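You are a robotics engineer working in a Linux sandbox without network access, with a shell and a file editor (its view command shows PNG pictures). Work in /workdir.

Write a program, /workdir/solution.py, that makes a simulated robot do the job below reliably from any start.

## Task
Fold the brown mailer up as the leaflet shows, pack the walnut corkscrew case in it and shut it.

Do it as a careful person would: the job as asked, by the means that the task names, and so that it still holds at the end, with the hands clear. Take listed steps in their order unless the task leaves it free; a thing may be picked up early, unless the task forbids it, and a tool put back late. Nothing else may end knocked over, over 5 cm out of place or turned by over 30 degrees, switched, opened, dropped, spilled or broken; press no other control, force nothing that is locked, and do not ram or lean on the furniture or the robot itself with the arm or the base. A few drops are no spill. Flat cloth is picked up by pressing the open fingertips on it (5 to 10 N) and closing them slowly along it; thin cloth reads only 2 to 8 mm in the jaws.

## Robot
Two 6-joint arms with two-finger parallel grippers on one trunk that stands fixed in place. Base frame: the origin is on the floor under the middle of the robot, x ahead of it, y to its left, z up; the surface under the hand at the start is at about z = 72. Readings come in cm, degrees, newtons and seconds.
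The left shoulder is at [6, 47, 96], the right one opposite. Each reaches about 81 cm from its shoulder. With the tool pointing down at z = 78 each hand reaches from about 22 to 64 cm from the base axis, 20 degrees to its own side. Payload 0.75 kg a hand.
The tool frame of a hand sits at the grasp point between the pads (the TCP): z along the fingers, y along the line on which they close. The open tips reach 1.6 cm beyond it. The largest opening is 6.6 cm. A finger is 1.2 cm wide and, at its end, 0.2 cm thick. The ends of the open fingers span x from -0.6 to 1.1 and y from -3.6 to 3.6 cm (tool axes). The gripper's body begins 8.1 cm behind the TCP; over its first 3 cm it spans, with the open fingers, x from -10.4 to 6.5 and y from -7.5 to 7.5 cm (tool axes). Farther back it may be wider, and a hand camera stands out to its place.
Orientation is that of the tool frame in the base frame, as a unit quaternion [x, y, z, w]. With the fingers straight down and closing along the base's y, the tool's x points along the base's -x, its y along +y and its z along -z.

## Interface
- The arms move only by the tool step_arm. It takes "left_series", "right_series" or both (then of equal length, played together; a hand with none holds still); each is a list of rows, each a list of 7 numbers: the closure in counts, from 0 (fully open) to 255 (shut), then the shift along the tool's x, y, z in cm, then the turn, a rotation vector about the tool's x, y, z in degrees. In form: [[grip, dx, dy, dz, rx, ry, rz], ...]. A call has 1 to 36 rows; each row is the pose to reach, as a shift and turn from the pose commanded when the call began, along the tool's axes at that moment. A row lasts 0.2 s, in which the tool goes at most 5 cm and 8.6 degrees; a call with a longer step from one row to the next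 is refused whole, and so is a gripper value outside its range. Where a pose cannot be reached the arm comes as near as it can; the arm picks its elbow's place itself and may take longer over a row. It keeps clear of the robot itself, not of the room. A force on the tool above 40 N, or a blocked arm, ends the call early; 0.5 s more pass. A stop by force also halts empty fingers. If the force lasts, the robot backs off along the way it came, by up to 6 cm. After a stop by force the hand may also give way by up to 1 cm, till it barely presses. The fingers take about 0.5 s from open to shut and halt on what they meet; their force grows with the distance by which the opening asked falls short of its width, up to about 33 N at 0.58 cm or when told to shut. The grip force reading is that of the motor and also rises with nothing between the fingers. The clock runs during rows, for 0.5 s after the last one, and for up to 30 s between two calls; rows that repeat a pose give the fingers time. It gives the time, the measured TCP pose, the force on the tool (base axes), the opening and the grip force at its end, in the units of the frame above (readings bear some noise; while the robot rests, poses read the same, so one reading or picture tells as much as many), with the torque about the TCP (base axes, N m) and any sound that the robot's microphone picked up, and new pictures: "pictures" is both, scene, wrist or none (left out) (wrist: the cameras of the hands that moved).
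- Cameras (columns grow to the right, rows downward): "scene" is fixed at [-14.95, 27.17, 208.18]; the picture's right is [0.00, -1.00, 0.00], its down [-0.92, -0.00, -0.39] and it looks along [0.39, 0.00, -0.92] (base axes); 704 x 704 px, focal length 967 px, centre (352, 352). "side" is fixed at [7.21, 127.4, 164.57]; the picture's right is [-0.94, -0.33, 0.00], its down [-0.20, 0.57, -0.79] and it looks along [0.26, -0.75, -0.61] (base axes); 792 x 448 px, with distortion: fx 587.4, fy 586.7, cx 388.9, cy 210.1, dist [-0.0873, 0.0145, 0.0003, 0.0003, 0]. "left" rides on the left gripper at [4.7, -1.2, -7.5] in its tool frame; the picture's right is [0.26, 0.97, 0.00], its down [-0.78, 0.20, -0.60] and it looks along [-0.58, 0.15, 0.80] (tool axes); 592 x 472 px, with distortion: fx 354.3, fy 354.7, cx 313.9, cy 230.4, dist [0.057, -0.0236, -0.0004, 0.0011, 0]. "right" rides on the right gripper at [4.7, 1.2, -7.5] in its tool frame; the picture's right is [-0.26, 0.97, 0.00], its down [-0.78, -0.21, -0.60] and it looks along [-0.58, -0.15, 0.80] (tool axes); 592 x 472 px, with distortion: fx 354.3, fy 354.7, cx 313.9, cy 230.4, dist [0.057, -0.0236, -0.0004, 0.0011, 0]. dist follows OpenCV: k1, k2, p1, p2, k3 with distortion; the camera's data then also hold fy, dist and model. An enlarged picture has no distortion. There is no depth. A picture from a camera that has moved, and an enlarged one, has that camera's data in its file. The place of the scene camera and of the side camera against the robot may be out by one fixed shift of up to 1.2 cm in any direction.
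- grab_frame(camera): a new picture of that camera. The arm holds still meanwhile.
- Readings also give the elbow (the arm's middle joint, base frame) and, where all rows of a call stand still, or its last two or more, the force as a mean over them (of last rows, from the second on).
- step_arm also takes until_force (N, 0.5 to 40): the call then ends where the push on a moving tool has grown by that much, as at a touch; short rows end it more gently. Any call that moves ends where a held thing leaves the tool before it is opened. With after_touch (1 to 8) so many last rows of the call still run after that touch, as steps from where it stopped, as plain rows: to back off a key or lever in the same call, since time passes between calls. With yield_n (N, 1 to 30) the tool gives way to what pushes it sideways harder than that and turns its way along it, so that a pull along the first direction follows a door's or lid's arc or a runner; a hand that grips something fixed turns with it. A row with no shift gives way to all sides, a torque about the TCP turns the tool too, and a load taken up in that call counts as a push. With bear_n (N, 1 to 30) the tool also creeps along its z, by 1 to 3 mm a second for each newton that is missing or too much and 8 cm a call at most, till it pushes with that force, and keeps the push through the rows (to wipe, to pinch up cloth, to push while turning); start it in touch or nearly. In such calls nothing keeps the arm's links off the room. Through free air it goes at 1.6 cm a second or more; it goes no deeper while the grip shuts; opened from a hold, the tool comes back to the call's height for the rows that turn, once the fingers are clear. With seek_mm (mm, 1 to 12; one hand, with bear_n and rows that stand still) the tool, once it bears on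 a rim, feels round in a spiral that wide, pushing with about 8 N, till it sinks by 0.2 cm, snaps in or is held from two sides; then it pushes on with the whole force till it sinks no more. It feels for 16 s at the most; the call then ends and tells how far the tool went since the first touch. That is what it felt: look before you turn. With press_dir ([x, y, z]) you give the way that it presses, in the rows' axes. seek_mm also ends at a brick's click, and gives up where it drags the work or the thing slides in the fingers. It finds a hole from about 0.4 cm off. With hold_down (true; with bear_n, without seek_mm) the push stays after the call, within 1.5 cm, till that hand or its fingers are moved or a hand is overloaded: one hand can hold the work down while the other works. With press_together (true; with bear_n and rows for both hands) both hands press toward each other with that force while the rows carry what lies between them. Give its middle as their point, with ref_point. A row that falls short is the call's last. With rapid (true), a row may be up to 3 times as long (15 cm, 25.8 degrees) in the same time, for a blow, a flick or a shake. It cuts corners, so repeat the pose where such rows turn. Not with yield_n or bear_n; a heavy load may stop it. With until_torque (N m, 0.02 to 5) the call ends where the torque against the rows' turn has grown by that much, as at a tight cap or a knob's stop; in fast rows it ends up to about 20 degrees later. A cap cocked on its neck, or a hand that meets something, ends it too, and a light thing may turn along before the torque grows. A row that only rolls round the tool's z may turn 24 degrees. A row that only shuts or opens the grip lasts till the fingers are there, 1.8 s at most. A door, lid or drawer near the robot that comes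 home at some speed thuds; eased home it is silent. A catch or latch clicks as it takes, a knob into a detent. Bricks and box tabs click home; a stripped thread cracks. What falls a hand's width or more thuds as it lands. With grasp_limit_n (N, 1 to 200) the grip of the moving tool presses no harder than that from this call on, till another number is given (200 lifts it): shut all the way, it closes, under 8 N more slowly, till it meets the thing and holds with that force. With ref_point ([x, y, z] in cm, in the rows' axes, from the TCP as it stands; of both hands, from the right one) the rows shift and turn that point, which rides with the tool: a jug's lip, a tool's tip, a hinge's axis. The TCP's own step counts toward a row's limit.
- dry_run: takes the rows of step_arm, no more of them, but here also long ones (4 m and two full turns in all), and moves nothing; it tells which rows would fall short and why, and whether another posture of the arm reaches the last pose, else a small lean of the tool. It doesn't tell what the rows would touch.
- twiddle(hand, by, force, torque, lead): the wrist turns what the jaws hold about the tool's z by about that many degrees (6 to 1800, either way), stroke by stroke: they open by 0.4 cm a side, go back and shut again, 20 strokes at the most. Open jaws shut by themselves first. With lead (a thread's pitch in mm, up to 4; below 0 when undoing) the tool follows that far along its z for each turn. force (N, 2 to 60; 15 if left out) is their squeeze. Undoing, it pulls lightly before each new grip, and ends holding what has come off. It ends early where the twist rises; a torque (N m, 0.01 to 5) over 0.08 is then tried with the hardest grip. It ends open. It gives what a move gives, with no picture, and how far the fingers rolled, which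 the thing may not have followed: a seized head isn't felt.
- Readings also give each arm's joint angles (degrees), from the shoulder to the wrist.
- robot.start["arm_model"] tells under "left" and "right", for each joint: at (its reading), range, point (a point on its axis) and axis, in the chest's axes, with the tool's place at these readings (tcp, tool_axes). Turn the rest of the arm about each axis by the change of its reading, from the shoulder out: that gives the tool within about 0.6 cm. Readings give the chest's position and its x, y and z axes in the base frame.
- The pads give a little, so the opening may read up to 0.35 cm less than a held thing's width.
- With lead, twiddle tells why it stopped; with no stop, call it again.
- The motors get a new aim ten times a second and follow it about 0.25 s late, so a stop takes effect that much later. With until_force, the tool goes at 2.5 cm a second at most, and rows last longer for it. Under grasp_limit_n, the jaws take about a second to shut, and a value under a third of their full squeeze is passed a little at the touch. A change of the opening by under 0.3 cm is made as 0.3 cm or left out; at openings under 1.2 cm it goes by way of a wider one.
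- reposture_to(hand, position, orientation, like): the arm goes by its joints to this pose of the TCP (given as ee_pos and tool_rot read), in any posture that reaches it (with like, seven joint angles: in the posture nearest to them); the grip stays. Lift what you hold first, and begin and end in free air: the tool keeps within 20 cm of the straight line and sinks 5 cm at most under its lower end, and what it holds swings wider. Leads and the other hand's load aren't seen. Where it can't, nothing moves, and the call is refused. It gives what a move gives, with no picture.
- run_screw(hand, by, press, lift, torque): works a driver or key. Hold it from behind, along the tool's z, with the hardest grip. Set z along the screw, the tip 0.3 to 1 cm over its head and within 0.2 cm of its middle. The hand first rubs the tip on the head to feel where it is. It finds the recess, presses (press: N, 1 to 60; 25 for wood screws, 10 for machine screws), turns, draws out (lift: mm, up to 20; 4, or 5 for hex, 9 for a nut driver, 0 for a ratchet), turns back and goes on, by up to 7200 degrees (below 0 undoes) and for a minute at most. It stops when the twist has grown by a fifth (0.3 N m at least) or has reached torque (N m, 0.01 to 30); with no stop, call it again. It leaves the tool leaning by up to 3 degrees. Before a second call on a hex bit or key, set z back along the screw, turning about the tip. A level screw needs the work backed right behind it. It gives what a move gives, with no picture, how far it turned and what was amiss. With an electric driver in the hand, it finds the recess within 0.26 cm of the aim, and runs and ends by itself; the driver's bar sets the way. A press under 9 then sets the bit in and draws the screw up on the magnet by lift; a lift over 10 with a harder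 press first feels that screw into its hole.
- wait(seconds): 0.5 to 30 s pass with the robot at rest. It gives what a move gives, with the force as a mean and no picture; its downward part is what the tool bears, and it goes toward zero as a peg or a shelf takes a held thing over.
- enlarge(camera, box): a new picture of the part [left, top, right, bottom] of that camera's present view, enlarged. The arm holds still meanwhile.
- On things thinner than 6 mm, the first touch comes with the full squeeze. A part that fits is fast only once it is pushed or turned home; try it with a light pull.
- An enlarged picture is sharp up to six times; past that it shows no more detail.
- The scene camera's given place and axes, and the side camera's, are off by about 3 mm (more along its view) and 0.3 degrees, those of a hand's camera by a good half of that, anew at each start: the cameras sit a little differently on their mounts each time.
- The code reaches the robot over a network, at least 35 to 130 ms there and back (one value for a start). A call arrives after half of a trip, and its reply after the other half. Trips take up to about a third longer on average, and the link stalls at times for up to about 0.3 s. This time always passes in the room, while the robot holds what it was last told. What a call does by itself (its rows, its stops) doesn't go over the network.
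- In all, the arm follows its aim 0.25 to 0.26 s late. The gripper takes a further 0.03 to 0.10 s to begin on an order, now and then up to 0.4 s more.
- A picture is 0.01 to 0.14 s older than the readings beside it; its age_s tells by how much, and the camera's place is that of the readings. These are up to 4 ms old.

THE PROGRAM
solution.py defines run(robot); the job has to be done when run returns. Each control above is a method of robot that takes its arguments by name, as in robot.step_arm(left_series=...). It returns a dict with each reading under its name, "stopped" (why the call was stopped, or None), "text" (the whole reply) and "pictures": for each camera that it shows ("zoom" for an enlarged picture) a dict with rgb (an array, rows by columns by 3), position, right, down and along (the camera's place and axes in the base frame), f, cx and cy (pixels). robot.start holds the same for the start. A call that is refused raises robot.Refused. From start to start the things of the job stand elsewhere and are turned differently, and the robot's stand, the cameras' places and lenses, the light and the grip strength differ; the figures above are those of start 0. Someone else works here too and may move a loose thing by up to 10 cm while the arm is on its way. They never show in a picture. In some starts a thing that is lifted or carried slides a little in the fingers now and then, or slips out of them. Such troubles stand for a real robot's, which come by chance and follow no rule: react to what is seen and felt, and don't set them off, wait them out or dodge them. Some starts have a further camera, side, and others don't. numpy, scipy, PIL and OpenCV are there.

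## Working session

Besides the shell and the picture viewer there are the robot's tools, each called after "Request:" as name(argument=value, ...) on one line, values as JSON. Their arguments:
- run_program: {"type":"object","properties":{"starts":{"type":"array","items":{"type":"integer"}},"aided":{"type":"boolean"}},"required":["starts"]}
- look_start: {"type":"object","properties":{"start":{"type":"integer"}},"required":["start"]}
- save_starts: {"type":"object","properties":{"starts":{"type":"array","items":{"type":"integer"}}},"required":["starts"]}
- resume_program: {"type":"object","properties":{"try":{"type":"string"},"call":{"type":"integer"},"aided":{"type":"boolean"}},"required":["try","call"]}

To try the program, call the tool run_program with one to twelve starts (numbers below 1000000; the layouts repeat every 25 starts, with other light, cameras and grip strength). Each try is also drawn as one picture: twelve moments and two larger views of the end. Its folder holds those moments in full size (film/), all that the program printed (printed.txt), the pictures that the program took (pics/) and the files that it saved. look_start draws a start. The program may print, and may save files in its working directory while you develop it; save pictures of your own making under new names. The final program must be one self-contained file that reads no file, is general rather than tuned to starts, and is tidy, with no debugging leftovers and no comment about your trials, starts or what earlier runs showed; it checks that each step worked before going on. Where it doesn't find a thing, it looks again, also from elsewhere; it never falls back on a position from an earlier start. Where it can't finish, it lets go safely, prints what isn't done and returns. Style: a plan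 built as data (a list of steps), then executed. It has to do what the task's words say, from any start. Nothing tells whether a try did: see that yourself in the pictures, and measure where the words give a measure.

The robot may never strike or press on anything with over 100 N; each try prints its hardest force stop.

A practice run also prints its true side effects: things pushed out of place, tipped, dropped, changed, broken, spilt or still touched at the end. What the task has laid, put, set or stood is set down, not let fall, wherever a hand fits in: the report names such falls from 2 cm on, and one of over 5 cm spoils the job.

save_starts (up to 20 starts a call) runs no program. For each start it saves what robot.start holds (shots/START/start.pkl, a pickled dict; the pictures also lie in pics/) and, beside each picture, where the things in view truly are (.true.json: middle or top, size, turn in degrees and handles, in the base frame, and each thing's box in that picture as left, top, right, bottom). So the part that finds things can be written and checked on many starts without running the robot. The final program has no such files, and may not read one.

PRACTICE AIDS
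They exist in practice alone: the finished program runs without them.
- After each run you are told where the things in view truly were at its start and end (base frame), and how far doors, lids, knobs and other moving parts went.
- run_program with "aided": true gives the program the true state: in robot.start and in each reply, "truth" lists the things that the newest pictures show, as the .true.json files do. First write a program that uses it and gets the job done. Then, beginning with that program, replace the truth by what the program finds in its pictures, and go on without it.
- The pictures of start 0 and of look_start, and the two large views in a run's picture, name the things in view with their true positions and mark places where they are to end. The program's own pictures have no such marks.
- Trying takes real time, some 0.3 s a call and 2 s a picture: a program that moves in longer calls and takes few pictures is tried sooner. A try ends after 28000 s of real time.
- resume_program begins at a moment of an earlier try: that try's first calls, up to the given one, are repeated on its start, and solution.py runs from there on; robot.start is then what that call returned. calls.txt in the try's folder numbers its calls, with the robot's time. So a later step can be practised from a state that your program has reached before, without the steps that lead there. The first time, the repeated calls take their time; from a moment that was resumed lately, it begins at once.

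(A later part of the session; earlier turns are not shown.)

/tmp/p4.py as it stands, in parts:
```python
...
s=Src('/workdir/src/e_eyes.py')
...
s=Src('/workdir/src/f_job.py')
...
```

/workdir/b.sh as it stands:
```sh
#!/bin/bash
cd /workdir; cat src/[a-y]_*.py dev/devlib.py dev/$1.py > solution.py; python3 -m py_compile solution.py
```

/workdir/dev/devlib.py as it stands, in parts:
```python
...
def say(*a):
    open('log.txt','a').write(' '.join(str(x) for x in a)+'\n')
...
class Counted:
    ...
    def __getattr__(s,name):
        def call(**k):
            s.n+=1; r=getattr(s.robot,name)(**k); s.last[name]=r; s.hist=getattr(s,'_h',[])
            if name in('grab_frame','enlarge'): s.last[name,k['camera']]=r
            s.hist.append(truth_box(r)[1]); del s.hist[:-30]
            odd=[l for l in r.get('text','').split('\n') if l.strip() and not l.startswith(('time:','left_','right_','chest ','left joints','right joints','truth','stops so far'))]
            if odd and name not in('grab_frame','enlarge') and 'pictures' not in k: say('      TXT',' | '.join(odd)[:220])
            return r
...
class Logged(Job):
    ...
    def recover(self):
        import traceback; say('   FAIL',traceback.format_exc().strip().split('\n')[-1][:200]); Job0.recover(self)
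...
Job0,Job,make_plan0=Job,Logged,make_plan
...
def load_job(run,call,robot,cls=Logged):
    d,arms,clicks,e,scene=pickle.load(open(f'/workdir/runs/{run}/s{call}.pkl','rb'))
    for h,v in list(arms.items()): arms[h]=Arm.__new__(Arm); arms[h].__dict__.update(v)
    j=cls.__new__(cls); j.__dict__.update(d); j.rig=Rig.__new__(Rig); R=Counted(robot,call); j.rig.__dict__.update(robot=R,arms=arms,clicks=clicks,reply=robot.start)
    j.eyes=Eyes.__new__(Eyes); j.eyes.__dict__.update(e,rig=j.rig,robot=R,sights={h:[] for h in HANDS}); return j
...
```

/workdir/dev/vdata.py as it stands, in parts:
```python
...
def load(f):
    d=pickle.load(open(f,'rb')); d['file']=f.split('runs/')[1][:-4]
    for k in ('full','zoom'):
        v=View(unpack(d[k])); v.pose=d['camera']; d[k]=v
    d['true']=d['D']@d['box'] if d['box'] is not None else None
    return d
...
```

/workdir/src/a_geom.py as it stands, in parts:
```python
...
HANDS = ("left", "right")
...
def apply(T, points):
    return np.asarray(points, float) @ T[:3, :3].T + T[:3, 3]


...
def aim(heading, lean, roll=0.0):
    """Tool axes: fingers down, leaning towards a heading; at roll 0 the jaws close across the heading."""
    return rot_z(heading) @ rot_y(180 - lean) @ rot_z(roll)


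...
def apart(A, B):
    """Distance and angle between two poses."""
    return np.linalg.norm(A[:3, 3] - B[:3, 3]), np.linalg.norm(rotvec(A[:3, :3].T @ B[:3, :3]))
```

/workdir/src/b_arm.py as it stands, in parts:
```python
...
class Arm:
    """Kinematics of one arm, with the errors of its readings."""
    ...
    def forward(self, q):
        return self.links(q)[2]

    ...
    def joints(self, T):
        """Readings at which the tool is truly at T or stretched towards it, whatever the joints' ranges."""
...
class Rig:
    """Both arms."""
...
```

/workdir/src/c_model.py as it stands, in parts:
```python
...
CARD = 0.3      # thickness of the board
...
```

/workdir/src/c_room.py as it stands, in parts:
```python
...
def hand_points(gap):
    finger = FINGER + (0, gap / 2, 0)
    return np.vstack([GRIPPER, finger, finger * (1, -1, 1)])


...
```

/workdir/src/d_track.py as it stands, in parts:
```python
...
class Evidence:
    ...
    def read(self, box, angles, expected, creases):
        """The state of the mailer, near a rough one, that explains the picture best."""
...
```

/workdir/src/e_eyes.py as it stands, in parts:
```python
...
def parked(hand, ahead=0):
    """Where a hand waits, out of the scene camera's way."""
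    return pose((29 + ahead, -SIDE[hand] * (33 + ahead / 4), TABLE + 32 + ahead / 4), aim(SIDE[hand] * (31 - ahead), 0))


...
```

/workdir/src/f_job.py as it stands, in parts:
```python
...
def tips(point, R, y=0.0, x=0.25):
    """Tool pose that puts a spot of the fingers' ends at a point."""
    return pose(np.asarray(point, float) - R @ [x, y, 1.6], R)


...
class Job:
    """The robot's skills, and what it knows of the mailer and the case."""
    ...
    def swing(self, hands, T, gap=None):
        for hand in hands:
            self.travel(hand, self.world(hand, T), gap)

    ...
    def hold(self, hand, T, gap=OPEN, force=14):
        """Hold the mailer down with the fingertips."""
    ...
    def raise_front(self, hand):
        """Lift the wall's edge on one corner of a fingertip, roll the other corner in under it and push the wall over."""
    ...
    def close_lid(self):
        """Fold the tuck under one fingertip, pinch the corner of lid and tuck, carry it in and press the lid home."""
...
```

```bash
cd /workdir && python3 - <<'E'
import re
p='dev/devlib.py'; t=open(p).read()
a="s.n+=1; r=getattr(s.robot,name)(**k); s.last[name]=r;"
b="""try: r=getattr(s.robot,name)(**k)
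            except s.Refused as e: say('      REFUSED',name,k.get('hand',''),str(e)[:260]); raise
            s.n+=1; s.last[name]=r;"""
assert a in t; open(p,'w').write(t.replace(a,b))
E
cat > dev/e46.py <<'E'
def run(robot):
    t=robot.start['time']
    R,c=min((('090_start132',80,112.8),('090_start132',493,1128)),key=lambda r:abs(r[2]-t))[:2]
    j=load_job(R,c,robot)
    take0=Rig.take; on=[0]
    def take(rig,reply):
        r=take0(rig,reply)
        if on[0]: say('  ',reply['time'],*[f"{h[0]} read-cmd{(A.read-A.commanded)[:3,3].round(1)} {apart(A.read,A.commanded)[1]:.1f} q{A.q.round()}" for h,A in rig.arms.items()])
        return r
    Rig.take=take
    try: j.raise_front('left') if c==80 else j.close_lid()
    except Failed as e: say(e)
    on[0]=1
    j.recover()
    j.rig.swing({hand: parked(hand,8) for hand in HANDS})
    j.rig.swing({hand: parked(hand) for hand in HANDS})
E
./b.sh e46
```

```text
(no output)
```

Request:
resume_program(try="090_start132", call=80, aided=true)

```text
start 132: the program ran to its end; ended at 171 s after 20 calls; force stops 0; side effects: none; picture: runs/091_start132/film.png
truly, at the start (base frame, cm): brown mailer middle [32.7, 9.1, 72.1], turned -78.0 degrees; walnut corkscrew case middle [43.7, -10.1, 73.4], turned -134.0 degrees; brown mailer inside top [33.1, 9.1, 72.3], turned -78.0 degrees; brown mailer right inner wall middle [36.1, -7.2, 72.1], turned to 0.0 degrees (shut 90.0, open 0.0); brown mailer right wall top middle [35.5, -4.6, 72.1], turned to 0.0 degrees (shut 90.0, open 0.0); brown mailer right outer wall middle [35.0, -2.0, 72.1], turned to -0.0 degrees (shut 90.0, open 0.0); brown mailer right front ear middle [27.6, -2.9, 72.1], turned to -0.0 degrees (shut 90.0, open 0.0);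 brown mailer left back ear middle [37.8, 21.0, 72.1], turned to 0.0 degrees (shut 90.0, open 0.0); brown mailer right back ear middle [42.1, 0.1, 72.1], turned to 0.0 degrees (shut 90.0, open 0.0); brown mailer left wall top middle [29.9, 22.8, 72.1], turned to -0.0 degrees (shut 90.0, open 0.0); brown mailer left inner wall middle [29.4, 25.4, 72.1], turned to 0.0 degrees (shut 90.0, open 0.0); brown mailer left outer wall middle [30.4, 20.1, 72.1], turned to -0.0 degrees (shut 90.0, open 0.0); brown mailer left lid wing middle [45.6, 21.3, 72.1], turned to 0.0 degrees (shut 90.0, open 0.0); brown mailer back wall middle [40.1, 10.6, 72.1], turned to -0.0 degrees (shut 90.0, open 0.0); brown mailer left front ear middle [23.3, 18.0, 72.1], turned to -0.0 degrees (shut 90.0, open 0.0); brown mailer front wall middle [25.3, 7.5, 72.1], turned to 0.0 degrees (shut 90.0, open 0.0)
truly, at the end (base frame, cm): brown mailer middle [38.4, 4.2, 72.2], turned -90.0 degrees; walnut corkscrew case middle [61.0, -14.1, 73.4], turned 179.0 degrees; brown mailer inside top [38.8, 4.2, 72.3], turned -90.0 degrees; brown mailer left front ear middle [32.8, 14.9, 74.4], turned to -6.6 degrees (shut 90.0, open 0.0); brown mailer left inner wall middle [38.4, 20.8, 72.2], turned to -0.0 degrees (shut 90.0, open 0.0); brown mailer left wall top middle [38.4, 18.2, 72.2], turned to 0.3 degrees (shut 90.0, open 0.0); brown mailer left outer wall middle [38.4, 15.4, 72.2], turned to 0.1 degrees (shut 90.0, open 0.0); brown mailer right inner wall middle [38.5, -12.4, 72.2], turned to -0.0 degrees (shut 90.0, open 0.0); brown mailer left back ear middle [45.8, 14.9, 72.2], turned to 0.5 degrees (shut 90.0, open 0.0); brown mailer right front ear middle [32.8, -6.5, 74.4], turned to -6.6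 degrees (shut 90.0, open 0.0); brown mailer right wall top middle [38.5, -9.8, 72.2], turned to 0.3 degrees (shut 90.0, open 0.0); brown mailer front wall middle [33.1, 4.2, 74.5], turned to 84.8 degrees (shut 90.0, open 0.0); brown mailer right outer wall middle [38.4, -7.1, 72.2], turned to 0.1 degrees (shut 90.0, open 0.0); grooved oak batten middle [48.0, 64.0, 81.1], turned -90.0 degrees; brown mailer left lid wing middle [53.5, 13.6, 72.2], turned to 0.1 degrees (shut 90.0, open 0.0); brown mailer right back ear middle [45.9, -6.5, 72.2], turned to 0.1 degrees (shut 90.0, open 0.0)
truly, parts that move: brown mailer right inner wall turns from 90 (shut) to 0 (open) degrees: 0 at the start, 0 to 0 on the way, -0 at the end; brown mailer right wall top turns from 90 (shut) to 0 (open) degrees: 0 at the start, 0 to 0.3 on the way, 0.3 at the end; brown mailer right outer wall turns from 90 (shut) to 0 (open) degrees: -0 at the start, -0 to 0.2 on the way, 0.1 at the end; brown mailer right front ear turns from 90 (shut) to 0 (open) degrees: -0 at the start, -19.5 to -0 on the way, -6.6 at the end; brown mailer left back ear turns from 90 (shut) to 0 (open) degrees: 0 at the start, 0 to 0.5 on the way, 0.5 at the end; brown mailer right back ear turns from 90 (shut) to 0 (open) degrees: 0 at the start, 0 to 0.1 on the way, 0.1 at the end; brown mailer left wall top turns from 90 (shut) to 0 (open) degrees: -0 at the start, -0 to 0.3 on the way, 0.3 at the end; brown mailer left inner wall turns from 90 (shut) to 0 (open) degrees: 0 at the start, 0 to 0 on the way, -0 at the end
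```

```bash
cd /workdir && cut -c1-330 runs/091_start132/log.txt
```

```text
    held R(0.2 0.1 -0.1) g6.6 F15  @38.0,4.1 -87 
    lifted L(0.0 0.3 0.0) g6.6 F7 H(0.5 -0.3 -0.1)F21 F=4 @38.1,4.0 -87 
    rolled L(-0.5 0.6 -0.4) g6.6 F18 H(0.5 -0.3 -0.1)F20 F=10 @38.3,4.1 -89 
    half L(0.2 0.0 -0.1) g5.9 F12 H(0.5 -0.4 -0.1)F18 F=48 @38.4,4.1 -90 
    over L(0.3 0.3 0.5) g3.0 F20 H(0.5 -0.3 -0.1)F20 F=140 lfe=-10 rfe=-10 @38.4,4.2 -90 
    dwelt L(0.3 0.4 0.4) g3.0 F13 H(0.5 -0.3 -0.1)F20 F=143 lfe=-20 rfe=-20 @38.4,4.2 -90 
    off H(0.5 -0.3 -0.1)F26 F=85 lfe=-7 rfe=-7 @38.4,4.2 -90 
   FAIL NoneType: None
   155.8 l read-cmd[-0.7  1.4  7.4] 1.2 q[ 48.   3. 110.   8.  50. 144.] r read-cmd[1.  1.1 3. ] 2.9 q[45. 57. 69. 47. 38. 99.]
   158.2 l read-cmd[-0.2  0.2 -0.9] 1.3 q[ 48.   3. 110.   8.  50. 144.] r read-cmd[ 1.1 -1.2 10.1] 0.8 q[ 43.  47.  72.  38.  47. 108.]
   162.9 l read-cmd[ 0.1 -0.2 -0.1] 0.2 q[ 30. -17. 112.   4.  85.   2.] r read-cmd[-0.1  0.1 -1. ] 0.8 q[ 43.  47.  72.  38.  47. 108.]
   167.3 l read-cmd[ 0.  -0.1 -0.1] 0.2 q[ 30. -17. 112.   4.  85.   2.] r read-cmd[ 0.2  0.4 -0.2] 0.9 q[ 30. -17. 112.   2.  85.   2.]
   168.2 l read-cmd[ 0.1 -0.1 -0.1] 0.2 q[ 30. -17. 112.   4.  85.   2.] r read-cmd[ 0.2  0.3 -0.2] 0.9 q[ 30. -17. 112.   2.  85.   1.]
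   169.0 l read-cmd[ 0.1 -0.1 -0.1] 0.2 q[ 30. -17. 112.   4.  85.   2.] r read-cmd[ 0.   0.1 -0.2] 0.5 q[ 30. -17. 112.   1.  85.   1.]
   170.2 l read-cmd[-0.3  0.1 -0.6] 0.9 q[20. -5. 97.  3. 88.  0.] r read-cmd[-0.4 -0.  -0.5] 0.6 q[21. -5. 97.  1. 89. -0.]
   171.4 l read-cmd[ 0.2  0.1 -0.5] 1.2 q[ 30. -17. 112.   3.  84.   2.] r read-cmd[ 0.2 -0.1 -0.5] 1.4 q[ 30. -17. 111.   1.  85.   2.]
```

```bash
cd /workdir && cat > dev/e46.py <<'E'
def run(robot):
    j=load_job('090_start132',80,robot)
    real=j.rig.robot; play0=Rig.play; learn0=Arm.learn
    class Null:
        Refused=robot.Refused
        def step_arm(s,**k): return {**robot.start,'stopped':None,'text':''}
    j.rig.robot=Null(); Arm.learn=lambda s:None; Job.note=lambda *a,**k:None
    j.hold('right', tips((1.2, 4.5, CARD), aim(180, 37, 180), x=-0.3), force=13)
    j.rig.robot=real; Arm.learn=learn0; j.rig.take(robot.start)
    A=j.rig.arms['left']; A.goal,A.commanded,A.drag=A.q.copy(),A.read.copy(),np.zeros(6)
    take0=Rig.take
    def take(rig,reply):
        r=take0(rig,reply)
        say('  ',reply['time'],*[f"{h[0]} read-cmd{(A.read-A.commanded)[:3,3].round(1)} {apart(A.read,A.commanded)[1]:.1f} q{A.q.round()}" for h,A in rig.arms.items()])
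        return r
    Rig.take=take; j.rig.take(robot.start); say(robot.start['text'][:900])
    j.recover()
    j.rig.swing({hand: parked(hand,8) for hand in HANDS})
    j.rig.swing({hand: parked(hand) for hand in HANDS})
E
./b.sh e46
```

```text
(no output)
```

Request:
resume_program(try="090_start132", call=86)

```text
start 132: the program ran to its end; ended at 150 s after 8 calls; force stops 0; side effects: none; picture: runs/092_start132/film.png
truly, at the start (base frame, cm): brown mailer middle [32.7, 9.1, 72.1], turned -78.0 degrees; walnut corkscrew case middle [43.7, -10.1, 73.4], turned -134.0 degrees; brown mailer inside top [33.1, 9.1, 72.3], turned -78.0 degrees; brown mailer right inner wall middle [36.1, -7.2, 72.1], turned to 0.0 degrees (shut 90.0, open 0.0); brown mailer right wall top middle [35.5, -4.6, 72.1], turned to 0.0 degrees (shut 90.0, open 0.0); brown mailer right outer wall middle [35.0, -2.0, 72.1], turned to -0.0 degrees (shut 90.0, open 0.0); brown mailer right front ear middle [27.6, -2.9, 72.1], turned to -0.0 degrees (shut 90.0, open 0.0); brown mailer left back ear middle [37.8, 21.0, 72.1], turned to 0.0 degrees (shut 90.0, open 0.0); brown mailer right back ear middle [42.1, 0.1, 72.1], turned to 0.0 degrees (shut 90.0, open 0.0); brown mailer left wall top middle [29.9, 22.8, 72.1], turned to -0.0 degrees (shut 90.0, open 0.0); brown mailer left inner wall middle [29.4, 25.4, 72.1], turned to 0.0 degrees (shut 90.0, open 0.0); brown mailer left outer wall middle [30.4, 20.1, 72.1], turned to -0.0 degrees (shut 90.0, open 0.0); brown mailer left lid wing middle [45.6, 21.3, 72.1], turned to 0.0 degrees (shut 90.0, open 0.0); brown mailer back wall middle [40.1, 10.6, 72.1], turned to -0.0 degrees (shut 90.0, open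 0.0); brown mailer left front ear middle [23.3, 18.0, 72.1], turned to -0.0 degrees (shut 90.0, open 0.0); brown mailer front wall middle [25.3, 7.5, 72.1], turned to 0.0 degrees (shut 90.0, open 0.0)
truly, at the end (base frame, cm): brown mailer middle [36.2, 4.6, 72.1], turned -87.0 degrees; walnut corkscrew case middle [61.0, -14.1, 73.4], turned 179.0 degrees; brown mailer inside top [36.6, 4.6, 72.3], turned -87.0 degrees; brown mailer left inner wall middle [35.4, 21.2, 72.2], turned to -0.0 degrees (shut 90.0, open 0.0); brown mailer left wall top middle [35.5, 18.6, 72.2], turned to 0.3 degrees (shut 90.0, open 0.0); brown mailer left front ear middle [28.3, 15.0, 72.2], turned to 0.1 degrees (shut 90.0, open 0.0); brown mailer left outer wall middle [35.7, 15.9, 72.2], turned to 0.1 degrees (shut 90.0, open 0.0); brown mailer left back ear middle [43.1, 15.7, 72.2], turned to 0.3 degrees (shut 90.0, open 0.0); brown mailer right inner wall middle [37.0, -12.0, 72.2], turned to -0.0 degrees (shut 90.0, open 0.0); brown mailer right wall top middle [36.9, -9.3, 72.2], turned to 0.3 degrees (shut 90.0, open 0.0); brown mailer right front ear middle [29.3, -6.4, 72.2], turned to 0.0 degrees (shut 90.0, open 0.0); brown mailer right outer wall middle [36.7, -6.6, 72.2], turned to 0.1 degrees (shut 90.0, open 0.0); brown mailer left lid wing middle [50.8, 14.7, 72.2], turned to 0.2 degrees (shut 90.0, open 0.0); brown mailer front wall middle [28.7, 4.3, 72.2], turned to 0.0 degrees (shut 90.0, open 0.0); grooved oak batten middle [48.0, 64.0, 81.1], turned -90.0 degrees; brown mailer back wall middle [43.7, 5.0, 72.1], turned to -0.0 degrees (shut 90.0, open 0.0)
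truly, parts that move: brown mailer right inner wall turns from 90 (shut) to 0 (open) degrees: 0 at the start, 0 to 0 on the way, -0 at the end; brown mailer right wall top turns from 90 (shut) to 0 (open) degrees: 0 at the start, 0 to 0.3 on the way, 0.3 at the end; brown mailer right outer wall turns from 90 (shut) to 0 (open) degrees: -0 at the start, -0 to 0.3 on the way, 0.1 at the end; brown mailer right front ear turns from 90 (shut) to 0 (open) degrees: -0 at the start, -0 to -0 on the way, 0 at the end; brown mailer left back ear turns from 90 (shut) to 0 (open) degrees: 0 at the start, 0 to 0.3 on the way, 0.3 at the end; brown mailer right back ear turns from 90 (shut) to 0 (open) degrees: 0 at the start, 0 to 0.1 on the way, 0.1 at the end; brown mailer left wall top turns from 90 (shut) to 0 (open) degrees: -0 at the start, -0 to 0.3 on the way, 0.3 at the end; brown mailer left inner wall turns from 90 (shut) to 0 (open) degrees: 0 at the start, 0 to 0 on the way, -0 at the end
```

```bash
cd /workdir && cut -c1-400 runs/092_start132/log.txt
```

```text
   131.4 l read-cmd[0. 0. 0.] 0.0 q[ 51.  32. 117.  28.  13. 132.] r read-cmd[1.  1.1 2.9] 2.8 q[ 45.  57.  69.  47.  38. 100.]
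time: 131.4
left_ee_pos: [31.34, 12.2, 73.99]
left_tool_rot: [0.791, -0.586, 0.151, 0.093]
left_wrist_force: [-7.2, -3.7, -0.4]
left_torque: [0.2, 0.72, -0.52]
left_finger_gap: 6.59
left_gripper_force: 0.1
left_joint angles: [51.2, 31.7, 0.0, 117.3, 27.9, 12.8, 131.8]
left_elbow: [19.1, 30.81, 118.4]
right_ee_pos: [42.67, 2.09, 74.1]
right_tool_rot: [0.664, 0.679, 0.21, -0.234]
right_wrist_force: [8.9, 2.5, 16.1]
right_torque: [0.08, -0.39, -0.32]
right_finger_gap: 6.59
right_gripper_force: 0.1
right_joint angles: [44.8, 56.6, 0.0, 68.8, 46.6, 38.3, 100.1]
right_elbow: [26.09, -26.99, 107.5]
left joints allow a turn about the tool's z of: [310.0, -40.0]
right joints allow a turn about the tool's z of: [70.0, -270.0]
chest position: [-0.06, 0.01, 95.99]
chest axes: [[1.0, 0.0, 0.0004], [0.0, 1.0, -0.0001], [-0.0004, 0.0001, 1.0]]
   FAIL NoneType: None
   133.9 l read-cmd[1.8 2.4 9.1] 5.9 q[ 47.  16. 120.  15.  22. 147.] r read-cmd[0.9 1.1 2.9] 2.8 q[ 45.  57.  69.  47.  38. 100.]
   136.3 l read-cmd[2.4 1.1 0.4] 5.7 q[ 47.  16. 120.  15.  22. 147.] r read-cmd[-1.8  0.   9.4] 5.0 q[ 46.  47.  72.  38.  49. 108.]
   141.2 l read-cmd[-0.3  1.5 -0.5] 6.2 q[ 27. -21. 116.   5.  83.   4.] r read-cmd[-3.   1.3 -1.7] 5.1 q[ 46.  47.  72.  38.  49. 108.]
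   145.8 l read-cmd[-0.3  1.5 -0.4] 6.2 q[ 27. -21. 115.   5.  83.   4.] r read-cmd[0.6 1.1 0.2] 4.3 q[ 31. -14. 108.   2.  87.  -1.]
   146.7 l read-cmd[-0.3  0.2 -0.5] 0.8 q[ 30. -18. 113.   4.  85.   3.] r read-cmd[0.5 1.1 0.1] 4.3 q[ 31. -14. 109.   2.  87.  -1.]
   147.6 l read-cmd[-0.2  0.2 -0.5] 0.8 q[ 30. -17. 112.   4.  85.   3.] r read-cmd[-0.   0.2 -0.5] 1.2 q[ 31. -17. 112.   1.  85.   2.]
   148.8 l read-cmd[-0.2 -0.  -0.7] 0.8 q[21. -4. 96.  3. 89.  0.] r read-cmd[-0.5  0.  -0.4] 0.7 q[21. -6. 98.  0. 88.  1.]
   150.0 l read-cmd[ 0.2  0.1 -0.2] 1.2 q[ 30. -16. 111.   3.  85.   3.] r read-cmd[-0.   0.  -0.2] 1.5 q[ 31. -17. 112.   1.  85.   2.]
```

```bash
cd /workdir && grep -n -E '^# |FAIL|TXT' runs/090_start126/log.txt | sed -n '8,22p' | cut -c1-150; awk '$2>100 && $2<215' runs/090_start126/calls.txt | tr '\n' ';'; echo; grep -n -E '^# |FAIL|TXT' runs/090_start128/log.txt | sed -n '5,20p' | cut -c1-150;  awk '$2>100 && $2<230' runs/090_start128/calls.txt | tr '\n' ';'
```

```text
27:   FAIL <run_path>.Failed: the finger slipped off the edge
29:# raise the front wall  t=138 call=96 wall=239
33:   FAIL <run_path>.Failed: the finger slipped off the edge
35:# set the mailer square for the front wall  t=163 call=112 wall=284
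37:# set the mailer square for the front wall  t=182 call=122 wall=310
39:# raise the front wall  t=201 call=132 wall=336
48:# set the mailer square for the back wall  t=259 call=150 wall=415
51:# lift the lid  t=279 call=161 wall=438
59:# raise the back wall  t=328 call=180 wall=506
65:# set the mailer square for the first ear  t=373 call=196 wall=569
68:# fold in the left back ear  t=394 call=207 wall=594
73:# set the mailer square for the ears and side walls  t=444 call=222 wall=661
76:# fold in the left front ear  t=463 call=233 wall=685
81:# fold in the right back ear  t=506 call=248 wall=741
86:# fold in the right front ear  t=557 call=263 wall=814
74 101.9 s step_arm;75 106.3 s step_arm;76 106.4 s grab_frame;77 106.7 s enlarge;78 106.9 s grab_frame;79 107.1 s enlarge;80 108.3 s wait;81 113.1 s step_arm;82 114.7 s step_arm;83 116.7 s step_arm;84 121.1 s step_arm;85 122.5 s step_arm;86 126.9 s step_arm;87 129.3 s step_arm;88 130.8 s step_arm;89 133.2 s step_arm;90 135.6 s step_arm;91 135.8 s grab_frame;92 136.0 s enlarge;93 138.4 s wait;94 139.8 s step_arm;95 141.4 s step_arm;96 143.2 s step_arm;97 144.8 s step_arm;98 146.2 s step_arm;99 150.8 s step_arm;100 153.2 s step_arm;101 154.5 s step_arm;102 157.1 s step_arm;103 159.6 s step_arm;104 159.8 s grab_frame;105 160.1 s enlarge;106 163.4 s wait;107 165.7 s step_arm;108 168.1 s step_arm;109 169.3 s step_arm;110 172.4 s step_arm;111 174.6 s step_arm;112 177.4 s step_arm;113 180.2 s step_arm;114 180.2 s grab_frame;115 180.5 s enlarge;116 181.7 s wait;117 184.6 s step_arm;118 187.4 s step_arm;119 188.7 s step_arm;120 191.7 s step_arm;121 194.1 s step_arm;122 197.0 s step_arm;123 199.8 s step_arm;124 199.9 s grab_frame;125 200.2 s enlarge;126 201.4 s wait;127 206.1 s step_arm;128 207.7 s step_arm;129 209.5 s step_arm;130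 213.9 s step_arm;
15:# feel the table with the left hand  t=73 call=60 wall=131
19:# feel the table with the right hand  t=89 call=70 wall=154
23:# raise the front wall  t=105 call=80 wall=178
27:      TXT stopped in row 9 (right hand): the force on the tool passed its limit at 40 N (the readings are from after the stop); the commanded pose 
28:   FAIL <run_path>.Failed: stopped in row 9 (right hand): the force on the tool passed its limit at 40 N (the readings are from after the stop); th
30:# set the mailer square for the front wall  t=139 call=97 wall=231
32:# raise the front wall  t=157 call=107 wall=257
36:   FAIL <run_path>.Failed: the finger slipped off the edge
38:# set the mailer square for the front wall  t=187 call=123 wall=309
40:# set the mailer square for the front wall  t=205 call=133 wall=332
42:# raise the front wall  t=224 call=143 wall=354
51:# set the mailer square for the back wall  t=279 call=161 wall=426
54:# lift the lid  t=298 call=172 wall=451
62:# raise the back wall  t=348 call=191 wall=518
68:# set the mailer square for the first ear  t=393 call=207 wall=581
71:# fold in the left back ear  t=414 call=218 wall=606
75 103.2 s step_arm;76 103.2 s grab_frame;77 103.5 s enlarge;78 103.7 s grab_frame;79 103.9 s enlarge;80 105.1 s wait;81 109.7 s step_arm;82 111.3 s step_arm;83 113.0 s step_arm;84 117.5 s step_arm;85 118.9 s step_arm;86 123.3 s step_arm;87 125.7 s step_arm;88 128.0 s step_arm;89 130.8 s step_arm;90 133.2 s step_arm;91 135.6 s step_arm;92 135.7 s grab_frame;93 135.8 s enlarge;94 139.3 s wait;95 141.3 s step_arm;96 143.7 s step_arm;97 144.8 s step_arm;98 147.6 s step_arm;99 150.2 s step_arm;100 152.9 s step_arm;101 155.5 s step_arm;102 155.6 s grab_frame;103 155.7 s enlarge;104 157.1 s wait;105 161.7 s step_arm;106 163.2 s step_arm;107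 165.0 s step_arm;108 169.4 s step_arm;109 170.7 s step_arm;110 175.1 s step_arm;111 177.5 s step_arm;112 178.8 s step_arm;113 181.2 s step_arm;114 183.6 s step_arm;115 183.7 s grab_frame;116 183.9 s enlarge;117 187.3 s wait;118 189.4 s step_arm;119 191.7 s step_arm;120 192.9 s step_arm;121 195.7 s step_arm;122 198.0 s step_arm;123 200.8 s step_arm;124 203.6 s step_arm;125 203.6 s grab_frame;126 203.8 s enlarge;127 205.2 s wait;128 208.0 s step_arm;129 210.8 s step_arm;130 212.0 s step_arm;131 215.0 s step_arm;132 217.2 s step_arm;133 220.0 s step_arm;134 222.7 s step_arm;135 222.8 s grab_frame;136 222.9 s enlarge;137 224.2 s wait;138 228.8 s step_arm;
```

```bash
cd /workdir; sed -n '23,34p' runs/090_start126/log.txt | cut -c1-200; sed -n '23,37p' runs/090_start128/log.txt | cut -c1-200; diff src/b_arm.py src_bak_090/b_arm.py; diff src/f_job.py src_bak_090/f_job.py; sed -i "s/090_start132/090_start126/" dev/e46.py; ./b.sh e46
```

```text
# raise the front wall  t=108 call=80 wall=189
    held R(0.2 0.1 -0.0) g6.6 F18  @37.5,5.0 -91 
    lifted L(-0.5 3.1 0.7) g6.6 F12 H(0.4 -0.4 -0.0)F22  @37.1,4.8 -90 
    rolled L(-0.2 3.4 1.2) g6.6 F9 H(0.4 -0.5 -0.0)F21  @37.1,4.8 -90 
   FAIL <run_path>.Failed: the finger slipped off the edge
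    =>  @37.7,4.3 -89    
# raise the front wall  t=138 call=96 wall=239
    held R(0.3 0.2 -0.0) g6.6 F16  @35.6,4.5 -89 
    lifted L(-0.6 3.0 0.5) g6.6 F12 H(0.4 -0.4 -0.1)F20  @35.1,4.3 -88 
    rolled L(-0.0 3.2 1.1) g6.6 F9 H(0.4 -0.4 -0.1)F19  @35.1,4.2 -88 
   FAIL <run_path>.Failed: the finger slipped off the edge
    =>  @35.8,3.7 -88    
# raise the front wall  t=105 call=80 wall=178
    held R(0.3 0.1 -0.0) g6.6 F19  @38.4,4.6 -90 
    lifted L(0.0 0.1 0.2) g6.6 F9 H(0.4 -0.1 -0.0)F19 F=4 @38.4,4.6 -90 
    rolled L(-0.5 0.5 -0.3) g6.6 F18 H(0.5 -0.1 -0.0)F20 F=9 @38.7,4.7 -92 
      TXT stopped in row 9 (right hand): the force on the tool passed its limit at 40 N (the readings are from after the stop); the commanded pose is now the measured one
   FAIL <run_path>.Failed: stopped in row 9 (right hand): the force on the tool passed its limit at 40 N (the readings are from after the stop); the commanded pose is now the measured one
    => F=13 @38.8,4.7 -93    
# set the mailer square for the front wall  t=139 call=97 wall=231
    =>  @37.0,4.5 -91    
# raise the front wall  t=157 call=107 wall=257
    held R(0.8 1.1 -0.0) g6.6 F14  @37.1,4.5 -91 
    lifted L(0.3 0.6 0.2) g6.6 F7 H(0.8 0.7 -0.1)F14 F=22 @37.1,4.4 -92 
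    rolled L(-0.2 1.6 0.3) g6.6 F13 H(0.9 0.8 -0.1)F14 F=40 @37.4,4.5 -93 
   FAIL <run_path>.Failed: the finger slipped off the edge
    =>  @37.1,4.6 -94    
```

Request:
resume_program(try="090_start126", call=88)

```text
start 126: the program ran to its end; ended at 149 s after 8 calls; force stops 0; side effects: none; picture: runs/093_start126/film.png
truly, at the start (base frame, cm): brown mailer middle [35.9, 11.2, 72.1], turned -110.0 degrees; walnut corkscrew case middle [45.2, -14.8, 73.4], turned 155.0 degrees; brown mailer inside top [36.3, 11.1, 72.3], turned -110.0 degrees; brown mailer right inner wall middle [30.1, -4.4, 72.1], turned to 0.0 degrees (shut 90.0, open 0.0); brown mailer right wall top middle [31.0, -1.9, 72.1], turned to 0.0 degrees (shut 90.0, open 0.0); brown mailer right outer wall middle [32.0, 0.6, 72.1], turned to -0.0 degrees (shut 90.0, open 0.0); brown mailer left front ear middle [32.7, 23.8, 72.1], turned to -0.0 degrees (shut 90.0, open 0.0); brown mailer right front ear middle [25.2, 3.7, 72.1], turned to -0.0 degrees (shut 90.0, open 0.0); brown mailer left outer wall middle [39.8, 21.7, 72.1], turned to -0.0 degrees (shut 90.0, open 0.0); brown mailer right back ear middle [39.1, -1.4, 72.1], turned to 0.0 degrees (shut 90.0, open 0.0); brown mailer left wall top middle [40.8, 24.3, 72.1], turned to -0.0 degrees (shut 90.0, open 0.0); brown mailer left inner wall middle [41.7, 26.8, 72.1], turned to 0.0 degrees (shut 90.0, open 0.0); brown mailer front wall middle [28.9, 13.8, 72.1], turned to 0.0 degrees (shut 90.0, open 0.0); brown mailer left back ear middle [46.6, 18.6, 72.1], turned to 0.0 degrees (shut 90.0, open 0.0); brown mailer right lid wing middle [46.8, -2.9, 72.1], turned to 0.0 degrees (shut 90.0, open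 0.0); brown mailer back wall middle [43.0, 8.6, 72.1], turned to -0.0 degrees (shut 90.0, open 0.0)
truly, at the end (base frame, cm): brown mailer middle [35.1, 5.3, 72.1], turned -88.0 degrees; walnut corkscrew case middle [60.6, -19.1, 73.4], turned 179.0 degrees; brown mailer inside top [35.5, 5.3, 72.3], turned -88.0 degrees; brown mailer left inner wall middle [34.7, 21.9, 72.2], turned to -0.0 degrees (shut 90.0, open 0.0); brown mailer left wall top middle [34.7, 19.2, 72.2], turned to 0.4 degrees (shut 90.0, open 0.0); brown mailer left front ear middle [27.4, 15.8, 72.2], turned to 0.1 degrees (shut 90.0, open 0.0); brown mailer left outer wall middle [34.8, 16.5, 72.2], turned to 0.0 degrees (shut 90.0, open 0.0); grooved oak batten middle [43.0, 59.0, 81.1], turned -90.0 degrees; brown mailer left back ear middle [42.2, 16.2, 72.2], turned to 0.5 degrees (shut 90.0, open 0.0); brown mailer right inner wall middle [35.6, -11.4, 72.2], turned to -0.0 degrees (shut 90.0, open 0.0); grooved oak batten middle [50.0, 59.0, 81.1], turned -90.0 degrees; brown mailer right wall top middle [35.5, -8.7, 72.2], turned to 0.3 degrees (shut 90.0, open 0.0); oval beech biscuit middle [29.3, 61.6, 73.7], turned -90.0 degrees; oval beech biscuit middle [24.9, 61.6, 73.7], turned -90.0 degrees; oval beech biscuit middle [33.7, 61.6, 73.7], turned -90.0 degrees; brown mailer right front ear middle [28.0, -5.6, 72.2], turned to 0.0 degrees (shut 90.0, open 0.0)
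truly, parts that move: brown mailer right inner wall turns from 90 (shut) to 0 (open) degrees: 0 at the start, 0 to 0 on the way, -0 at the end; brown mailer right wall top turns from 90 (shut) to 0 (open) degrees: 0 at the start, 0 to 0.4 on the way, 0.3 at the end; brown mailer right outer wall turns from 90 (shut) to 0 (open) degrees: -0 at the start, -0 to 0.6 on the way, 0.2 at the end; brown mailer left front ear turns from 90 (shut) to 0 (open) degrees: -0 at the start, -0 to 0.1 on the way, 0.1 at the end; brown mailer right front ear turns from 90 (shut) to 0 (open) degrees: -0 at the start, -0 to -0 on the way, 0 at the end; brown mailer left outer wall turns from 90 (shut) to 0 (open) degrees: -0 at the start, -0 to 0.1 on the way, 0 at the end; brown mailer right back ear turns from 90 (shut) to 0 (open) degrees: 0 at the start, 0 to 0.2 on the way, 0.2 at the end; brown mailer left wall top turns from 90 (shut) to 0 (open) degrees: -0 at the start, -0 to 0.4 on the way, 0.4 at the end
```

```bash
cd /workdir && ls runs | tail -2; grep -v -E '^(left_|right_|chest|left j|right j)' runs/093_start126/log.txt | cut -c1-400
```

```text
092_start132
093_start126
   130.8 l read-cmd[0. 0. 0.] 0.0 q[ 48.  18. 119.  13.  24. 120.] r read-cmd[1.1 1.1 3. ] 3.4 q[ 46.  55.  73.  50.  33. 102.]
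time: 130.8
   FAIL NoneType: None
   133.2 l read-cmd[-1.1  1.8  8.3] 0.5 q[ 48.   5. 118.   9.  38. 124.] r read-cmd[1.  1.1 3. ] 3.2 q[ 46.  55.  73.  50.  34. 102.]
   135.6 l read-cmd[-0.3  0.3 -0.3] 0.5 q[ 48.   4. 118.   9.  38. 124.] r read-cmd[-1.6 -0.   9.8] 4.7 q[ 46.  45.  76.  39.  44. 112.]
   139.7 l read-cmd[-0.4  0.2 -0.1] 0.6 q[ 32. -19. 113.  -2.  86.  -0.] r read-cmd[-2.8  1.3 -1.4] 4.8 q[ 46.  45.  76.  39.  44. 112.]
   144.4 l read-cmd[-0.4  0.2 -0. ] 0.6 q[ 32. -19. 113.  -2.  87.  -0.] r read-cmd[0.2 0.8 0.3] 4.1 q[ 32. -16. 110.   3.  88.   1.]
   145.2 l read-cmd[-0.2  0.2 -0.4] 0.8 q[ 32. -18. 113.  -2.  87.  -0.] r read-cmd[0.1 0.7 0.3] 4.5 q[ 32. -16. 110.   3.  88.   0.]
   146.1 l read-cmd[-0.2  0.2 -0.4] 0.8 q[ 32. -18. 113.  -2.  87.  -0.] r read-cmd[ 0.   0.1 -0.4] 1.4 q[ 32. -17. 112.   2.  86.   3.]
   147.2 l read-cmd[-0.1  0.3 -0.4] 0.8 q[21. -5. 97. -2. 91. -2.] r read-cmd[-0.2 -0.1 -0.6] 1.0 q[21. -6. 98.  2. 88.  2.]
   148.6 l read-cmd[ 0.2  0.2 -0.5] 1.1 q[ 32. -17. 113.  -2.  86.   1.] r read-cmd[ 0.1 -0.  -0.5] 1.0 q[ 32. -18. 113.   2.  84.   4.]
```

```bash
cd /workdir && cat > dev/off4.py <<'E'
import sys,pickle,glob
src=''.join(open(f).read() for f in sorted(glob.glob('/workdir/src/[a-y]_*.py')))+open('/workdir/dev/devlib.py').read()
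exec(src)
say=lambda *a:None
run,call=sys.argv[1],int(sys.argv[2])
start=pickle.load(open(sorted(glob.glob('/workdir/shots/*/start.pkl'))[0],'rb'))
class Null:
    class Refused(Exception): pass
Null.start=start
j=load_job(run,call,Null,Job0)
Arm.learn=lambda s:None
def seg(a,b,n=8): return np.array([a+(b-a)*s for s in np.linspace(0,1,n)])
def play(rig,paths,gaps=None,free=False,**o):
    rows=rig.rows(paths,gaps if isinstance(gaps,dict) else dict.fromkeys(paths,gaps))
    out=[]
    for row in rows:
        for h in paths: A=rig.arms[h]; A.commanded=row[h][0]
        P={h:apply(A.commanded,hand_points(A.opening)) for h,A in rig.arms.items()}
        D=cdist(P['left'],P['right']); a,b=np.unravel_index(D.argmin(),D.shape)
        out.append(f"{D.min():.1f}/{rig.arms['left'].joints(rig.arms['left'].commanded)[4]:.0f}")
    for h in paths: A=rig.arms[h]; A.q=A.goal.copy(); A.read=A.forward(A.q)
    print0(list(paths),' '.join(out), hand_points(6.6)[a].round(1),hand_points(6.6)[b].round(1))
    return True
Rig.play=play; Job0.dwell=lambda *a:None; Job0.check_hooked=lambda *a:None
j.raise_front('left')
E
ls shots | head -3; python3 dev/off4.py 090_start132 80
```

```text
0
1
10
['right'] 48.3/85 47.0/85 45.8/85 44.5/85 43.3/85 42.0/85 40.7/85 39.2/85 37.8/85 36.7/85 35.8/85 35.2/85 34.9/85 34.5/85 34.0/85 33.8/85 33.9/85 34.3/85 34.8/85 35.0/85 [-11.5  -2.8  -8.5] [ 6.5 -3.  -8.2]
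['right'] 35.0/85 35.0/85 34.9/85 34.7/85 34.7/85 [-0.3 -3.5  1.6] [ 6.5 -3.  -6.5]
['right'] 34.9/85 35.1/85 35.6/85 35.9/85 36.3/85 36.6/85 [-0.3 -3.5  1.6] [  6.5  -3.  -10. ]
['left'] 34.3/82 32.6/81 30.9/79 29.3/77 27.7/75 26.2/73 24.6/71 23.0/70 21.4/68 19.9/66 18.5/64 17.0/62 15.6/61 14.4/59 13.2/57 12.1/55 11.2/53 10.4/52 9.2/50 8.2/48 [ 6.5 -3.  -6.5] [  6.5  -3.  -10. ]
['left'] 7.7/46 7.0/43 6.3/41 5.9/39 [ 6.5 -3.  -6.5] [ 6.5 -3.  -6.5]
['left', 'right'] 6.1/39 6.3/39 5.5/38 4.9/38 4.4/38 4.0/38 3.6/38 3.5/38 3.4/39 3.4/39 3.2/39 3.1/38 2.9/38 2.9/38 2.9/38 4.1/31 5.0/24 5.9/17 6.7/10 [ 6.5  1.5 -6.5] [ 6.5 -3.  -6.5]
['left'] 6.6/10 6.6/9 6.5/9 6.4/9 6.4/10 6.4/11 6.4/11 6.4/12 6.4/14 [ 6.5 -1.5 -6.5] [ 6.5 -3.  -8.2]
['left'] 6.4/14 6.4/15 6.3/16 6.3/17 6.4/17 6.4/18 6.6/19 6.7/19 6.8/19 [ 1.  -3.3  0.8] [ 6.5  0.  -6.5]
['left', 'right'] 6.5/20 6.2/21 6.0/22 5.9/20 6.0/20 5.9/19 5.8/19 5.6/18 5.4/18 5.3/18 5.3/18 5.0/17 [ 6.5  1.5 -6.5] [ 6.5 -3.  -6.5]
['left', 'right'] 6.5/19 7.1/20 7.4/21 7.6/23 7.9/22 [ 6.5 -3.  -6.5] [ 6.5 -3.  -8.2]
['left'] 8.1/24 8.7/26 9.3/28 10.2/30 11.2/33 12.5/35 [ 0.8 -3.5  1.6] [ 6.5 -3.  -6.5]
```

```bash
cd /workdir && grep -h -B3 "passed its limit" runs/086_*/log.txt | grep -v FAIL | cut -c1-170; cat runs/08[789]_start122/log.txt | cut -c1-220
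```

```text
# raise the front wall  t=159 call=120 wall=303
    held R(0.4 0.3 -0.0) g6.6 F17  @37.8,8.1 -88 
    lifted L(-0.2 0.1 0.1) g6.6 F11 H(0.7 -0.0 -0.1)F25 F=5 @37.8,8.0 -88 
      TXT stopped in row 8 (right hand): the force on the tool passed its limit at 40 N (the readings are from after the stop); the commanded pose is now the measured one
--
    held R(0.3 0.3 0.0) g6.6 F20  @37.7,4.7 -88 
    lifted L(0.0 0.0 0.2) g6.6 F12 H(0.5 0.1 -0.0)F23 F=4 @37.6,4.6 -88 
    rolled L(-0.4 0.3 -0.5) g6.6 F19 H(0.7 0.2 0.0)F22 F=8 @37.9,4.5 -90 
      TXT stopped in row 9 (right hand): the force on the tool passed its limit at 40 N (the readings are from after the stop); the commanded pose is now the measured one
--
    held R(0.2 0.2 -0.1) g6.6 F14  @38.3,4.4 -89 
    lifted L(-0.3 0.3 0.0) g6.6 F10 H(0.5 -0.1 -0.1)F19 F=4 @38.3,4.3 -90 
    rolled L(-0.6 0.5 -0.6) g6.6 F19 H(0.6 0.0 -0.1)F18 F=8 @38.6,4.3 -91 
      TXT stopped in row 9 (right hand): the force on the tool passed its limit at 40 N (the readings are from after the stop); the commanded pose is now the measured one
--
    held R(0.3 0.1 -0.0) g6.6 F21  @37.7,4.5 -87 
    lifted L(-0.1 0.3 0.0) g6.6 F14 H(0.6 -0.3 -0.1)F18 F=4 @37.7,4.4 -88 
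    rolled L(-0.5 0.5 -0.5) g6.6 F16 H(0.8 -0.3 -0.1)F17 F=8 @38.0,4.4 -89 
      TXT stopped in row 9 (right hand): the force on the tool passed its limit at 40 N (the readings are from after the stop); the commanded pose is now the measured one
    held R(0.2 0.2 -0.1) g6.6 F14  @38.3,4.4 -89 
    lifted L(-0.2 0.2 0.0) g6.6 F10 H(0.4 -0.2 -0.1)F19 F=4 @38.2,4.3 -89 
    rolled L(-0.6 0.5 -0.5) g6.6 F20 H(0.6 -0.1 -0.0)F18 F=9 @38.6,4.3 -91 
4 l F[-11.   6. -13.] dq[ 1.8  1.1  1.3  0.4  0.9 -1.4] tip[-6.9 -5.7  2.2] r F[ 9. -1. 18.] dq[-3.6 -1.7 -1.8  0.2 -0.1  0.5] tip[1.3 4.4 0.6] F=22 @38.6,4.3 -91 1
   hh 7.435631267323024
6 l F[-10.   6. -12.] dq[ 1.8  1.   0.9 -0.8  1.2 -0.6] tip[-6.7 -5.4  2.8] r F[ 4. -7. 20.] dq[-3.4 -1.7 -1.7  0.2  0.2  0.5] tip[1.3 4.4 0.6] F=30 @38.6,4.3 -91 1
   hh 7.075539591971317
7 l F[-11.   7.  -9.] dq[ 1.8  0.8  0.9 -0.8  1.2 -0.5] tip[-6.8 -5.2  3. ] r F[ 2. -8. 18.] dq[-3.3 -1.7 -1.7  0.2  0.2  0.5] tip[1.3 4.4 0.6] F=34 @38.6,4.3 -91 0
   hh 6.915042161891889
8 l F[-8.  2. -7.] dq[ 1.7  0.5  0.5 -0.   1.1 -1. ] tip[-6.5 -4.8  3.5] r F[ -1. -10.  18.] dq[-3.3 -1.7 -1.7  0.1  0.3  0.4] tip[1.3 4.4 0.6] F=45 @38.6,4.3 -91 0
   hh 6.602780883708228
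9 l F[-6.  1. -6.] dq[ 1.7  0.4  0.6  0.   0.6 -0.6] tip[-6.4 -4.6  3.6] r F[ 4. -5. 18.] dq[-3.2 -1.7 -1.7  0.1  0.3  0.3] tip[1.3 4.4 0.6] F=52 @38.6,4.3 -91 0
   hh 6.465525723145178
end
    held R(0.2 0.1 -0.1) g6.6 F15  @38.4,4.5 -89 
[1] l F[-8. -0.  4.] dq[ 2.9  0.1  0.5 -1.9  1.8 -0.8] tip[-7.3 -6.5  0.3] r F[ 8.  1. 15.] dq[-3.1 -1.9 -1.4  1.4 -0.8 -0.5] tip[1.3 4.2 0.6] F=4 @38.3,4.3 -89 0
    lifted L(-0.2 0.3 0.0) g6.6 F9 H(0.5 -0.3 -0.1)F17 F=4 @38.3,4.3 -89 
[2] l F[-13.   6. -12.] dq[ 2.4  1.4  0.9  0.1  1.2 -0.2] tip[-6.8 -6.   0.9] r F[ 9.  1. 16.] dq[-3.3 -2.  -1.4  1.3 -0.7 -0.4] tip[1.4 4.4 0.6] F=8 @38.6,4.4 -91 0
    rolled L(-0.5 0.5 -0.6) g6.6 F19 H(0.6 -0.1 -0.0)F19 F=8 @38.6,4.4 -91 
      TXT stopped in row 9 (right hand): the force on the tool passed its limit at 40 N (the readings are from after the stop); the commanded pose is now the measured one
[3] l F[-1. -0.  2.] dq[ 2.4  0.6  1.  -0.4  0.6 -2.2] tip[-6.4 -5.2  3.3] r F[-4. -4.  1.] dq[-3.4 -1.8 -1.5  0.7  0.2 -0. ] tip[1.4 4.5 0.7] F=17 @39.0,4.4 -93 0
stopped in row 9 (right hand): the force on the tool passed its limit at 40 N (the readings are from after the stop); the commanded pose is now the measured one
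time: 167.5
left_ee_pos: [32.61, 11.49, 76.47]
left_tool_rot: [-0.678, 0.721, -0.136, -0.048]
left_wrist_force: [-0.7, -0.5, 1.9]
left_torque: [-0.12, -0.03, 0.12]
left_finger_gap: 5.85
left_gripper_force: 0.0
left_joint angles: [51.2, 29.9, 0.0, 111.5, 11.1, 22.9, 128.0]
left_elbow: [18.59, 31.29, 119.0]
right_ee_pos: [42.81, 1.75, 73.84]
right_tool_rot: [0.686, 0.659, 0.199, -0.234]
right_wrist_force: [-4.2, -3.9, 1.0]
right_torque: [0.08, -0.13, -0.17]
right_finger_gap: 6.57
right_gripper_force: 0.1
right_joint angles: [44.6, 56.8, 0.0, 68.7, 45.4, 38.4, 104.3]
right_elbow: [26.18, -27.11, 107.5]
left joints allow a turn about the tool's z of: [300.0, -50.0]
right joints allow a turn about the tool's z of: [70.0, -280.0]
chest position: [-0.01, -0.02, 96.01]
chest axes: [[1.0, 0.0, 0.0], [0.0, 1.0, 0.0], [0.0, 0.0, 1.0]]
stops so far: 1, the hardest at 40 N
stopped in row 9 (right han
    held R(0.2 0.2 -0.1) g6.6 F14  @38.3,4.4 -89 
[1] l F[-8. -0.  4.] tip[-7.3 -6.6  0.3] r F[ 6.  0. 16.] tip[1.3 4.3 0.6] F=4 @38.2,4.2 -89 0
    lifted L(-0.1 0.2 0.0) g6.6 F9 H(0.5 -0.2 -0.1)F17 F=4 @38.2,4.2 -89 
[2] l F[-13.   6. -12.] tip[-6.7 -6.2  1. ] r F[ 8. -1. 16.] tip[1.4 4.4 0.6] F=8 @38.5,4.3 -91 0
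    rolled L(-0.5 0.3 -0.5) g6.6 F19 H(0.6 -0.1 -0.1)F18 F=8 @38.5,4.3 -91 
[3] l F[-8.  2. -6.] tip[-6.3 -4.9  3.5] r F[ 7. -1. 16.] tip[1.4 4.4 0.6] F=49 @38.5,4.3 -91 0
end
```

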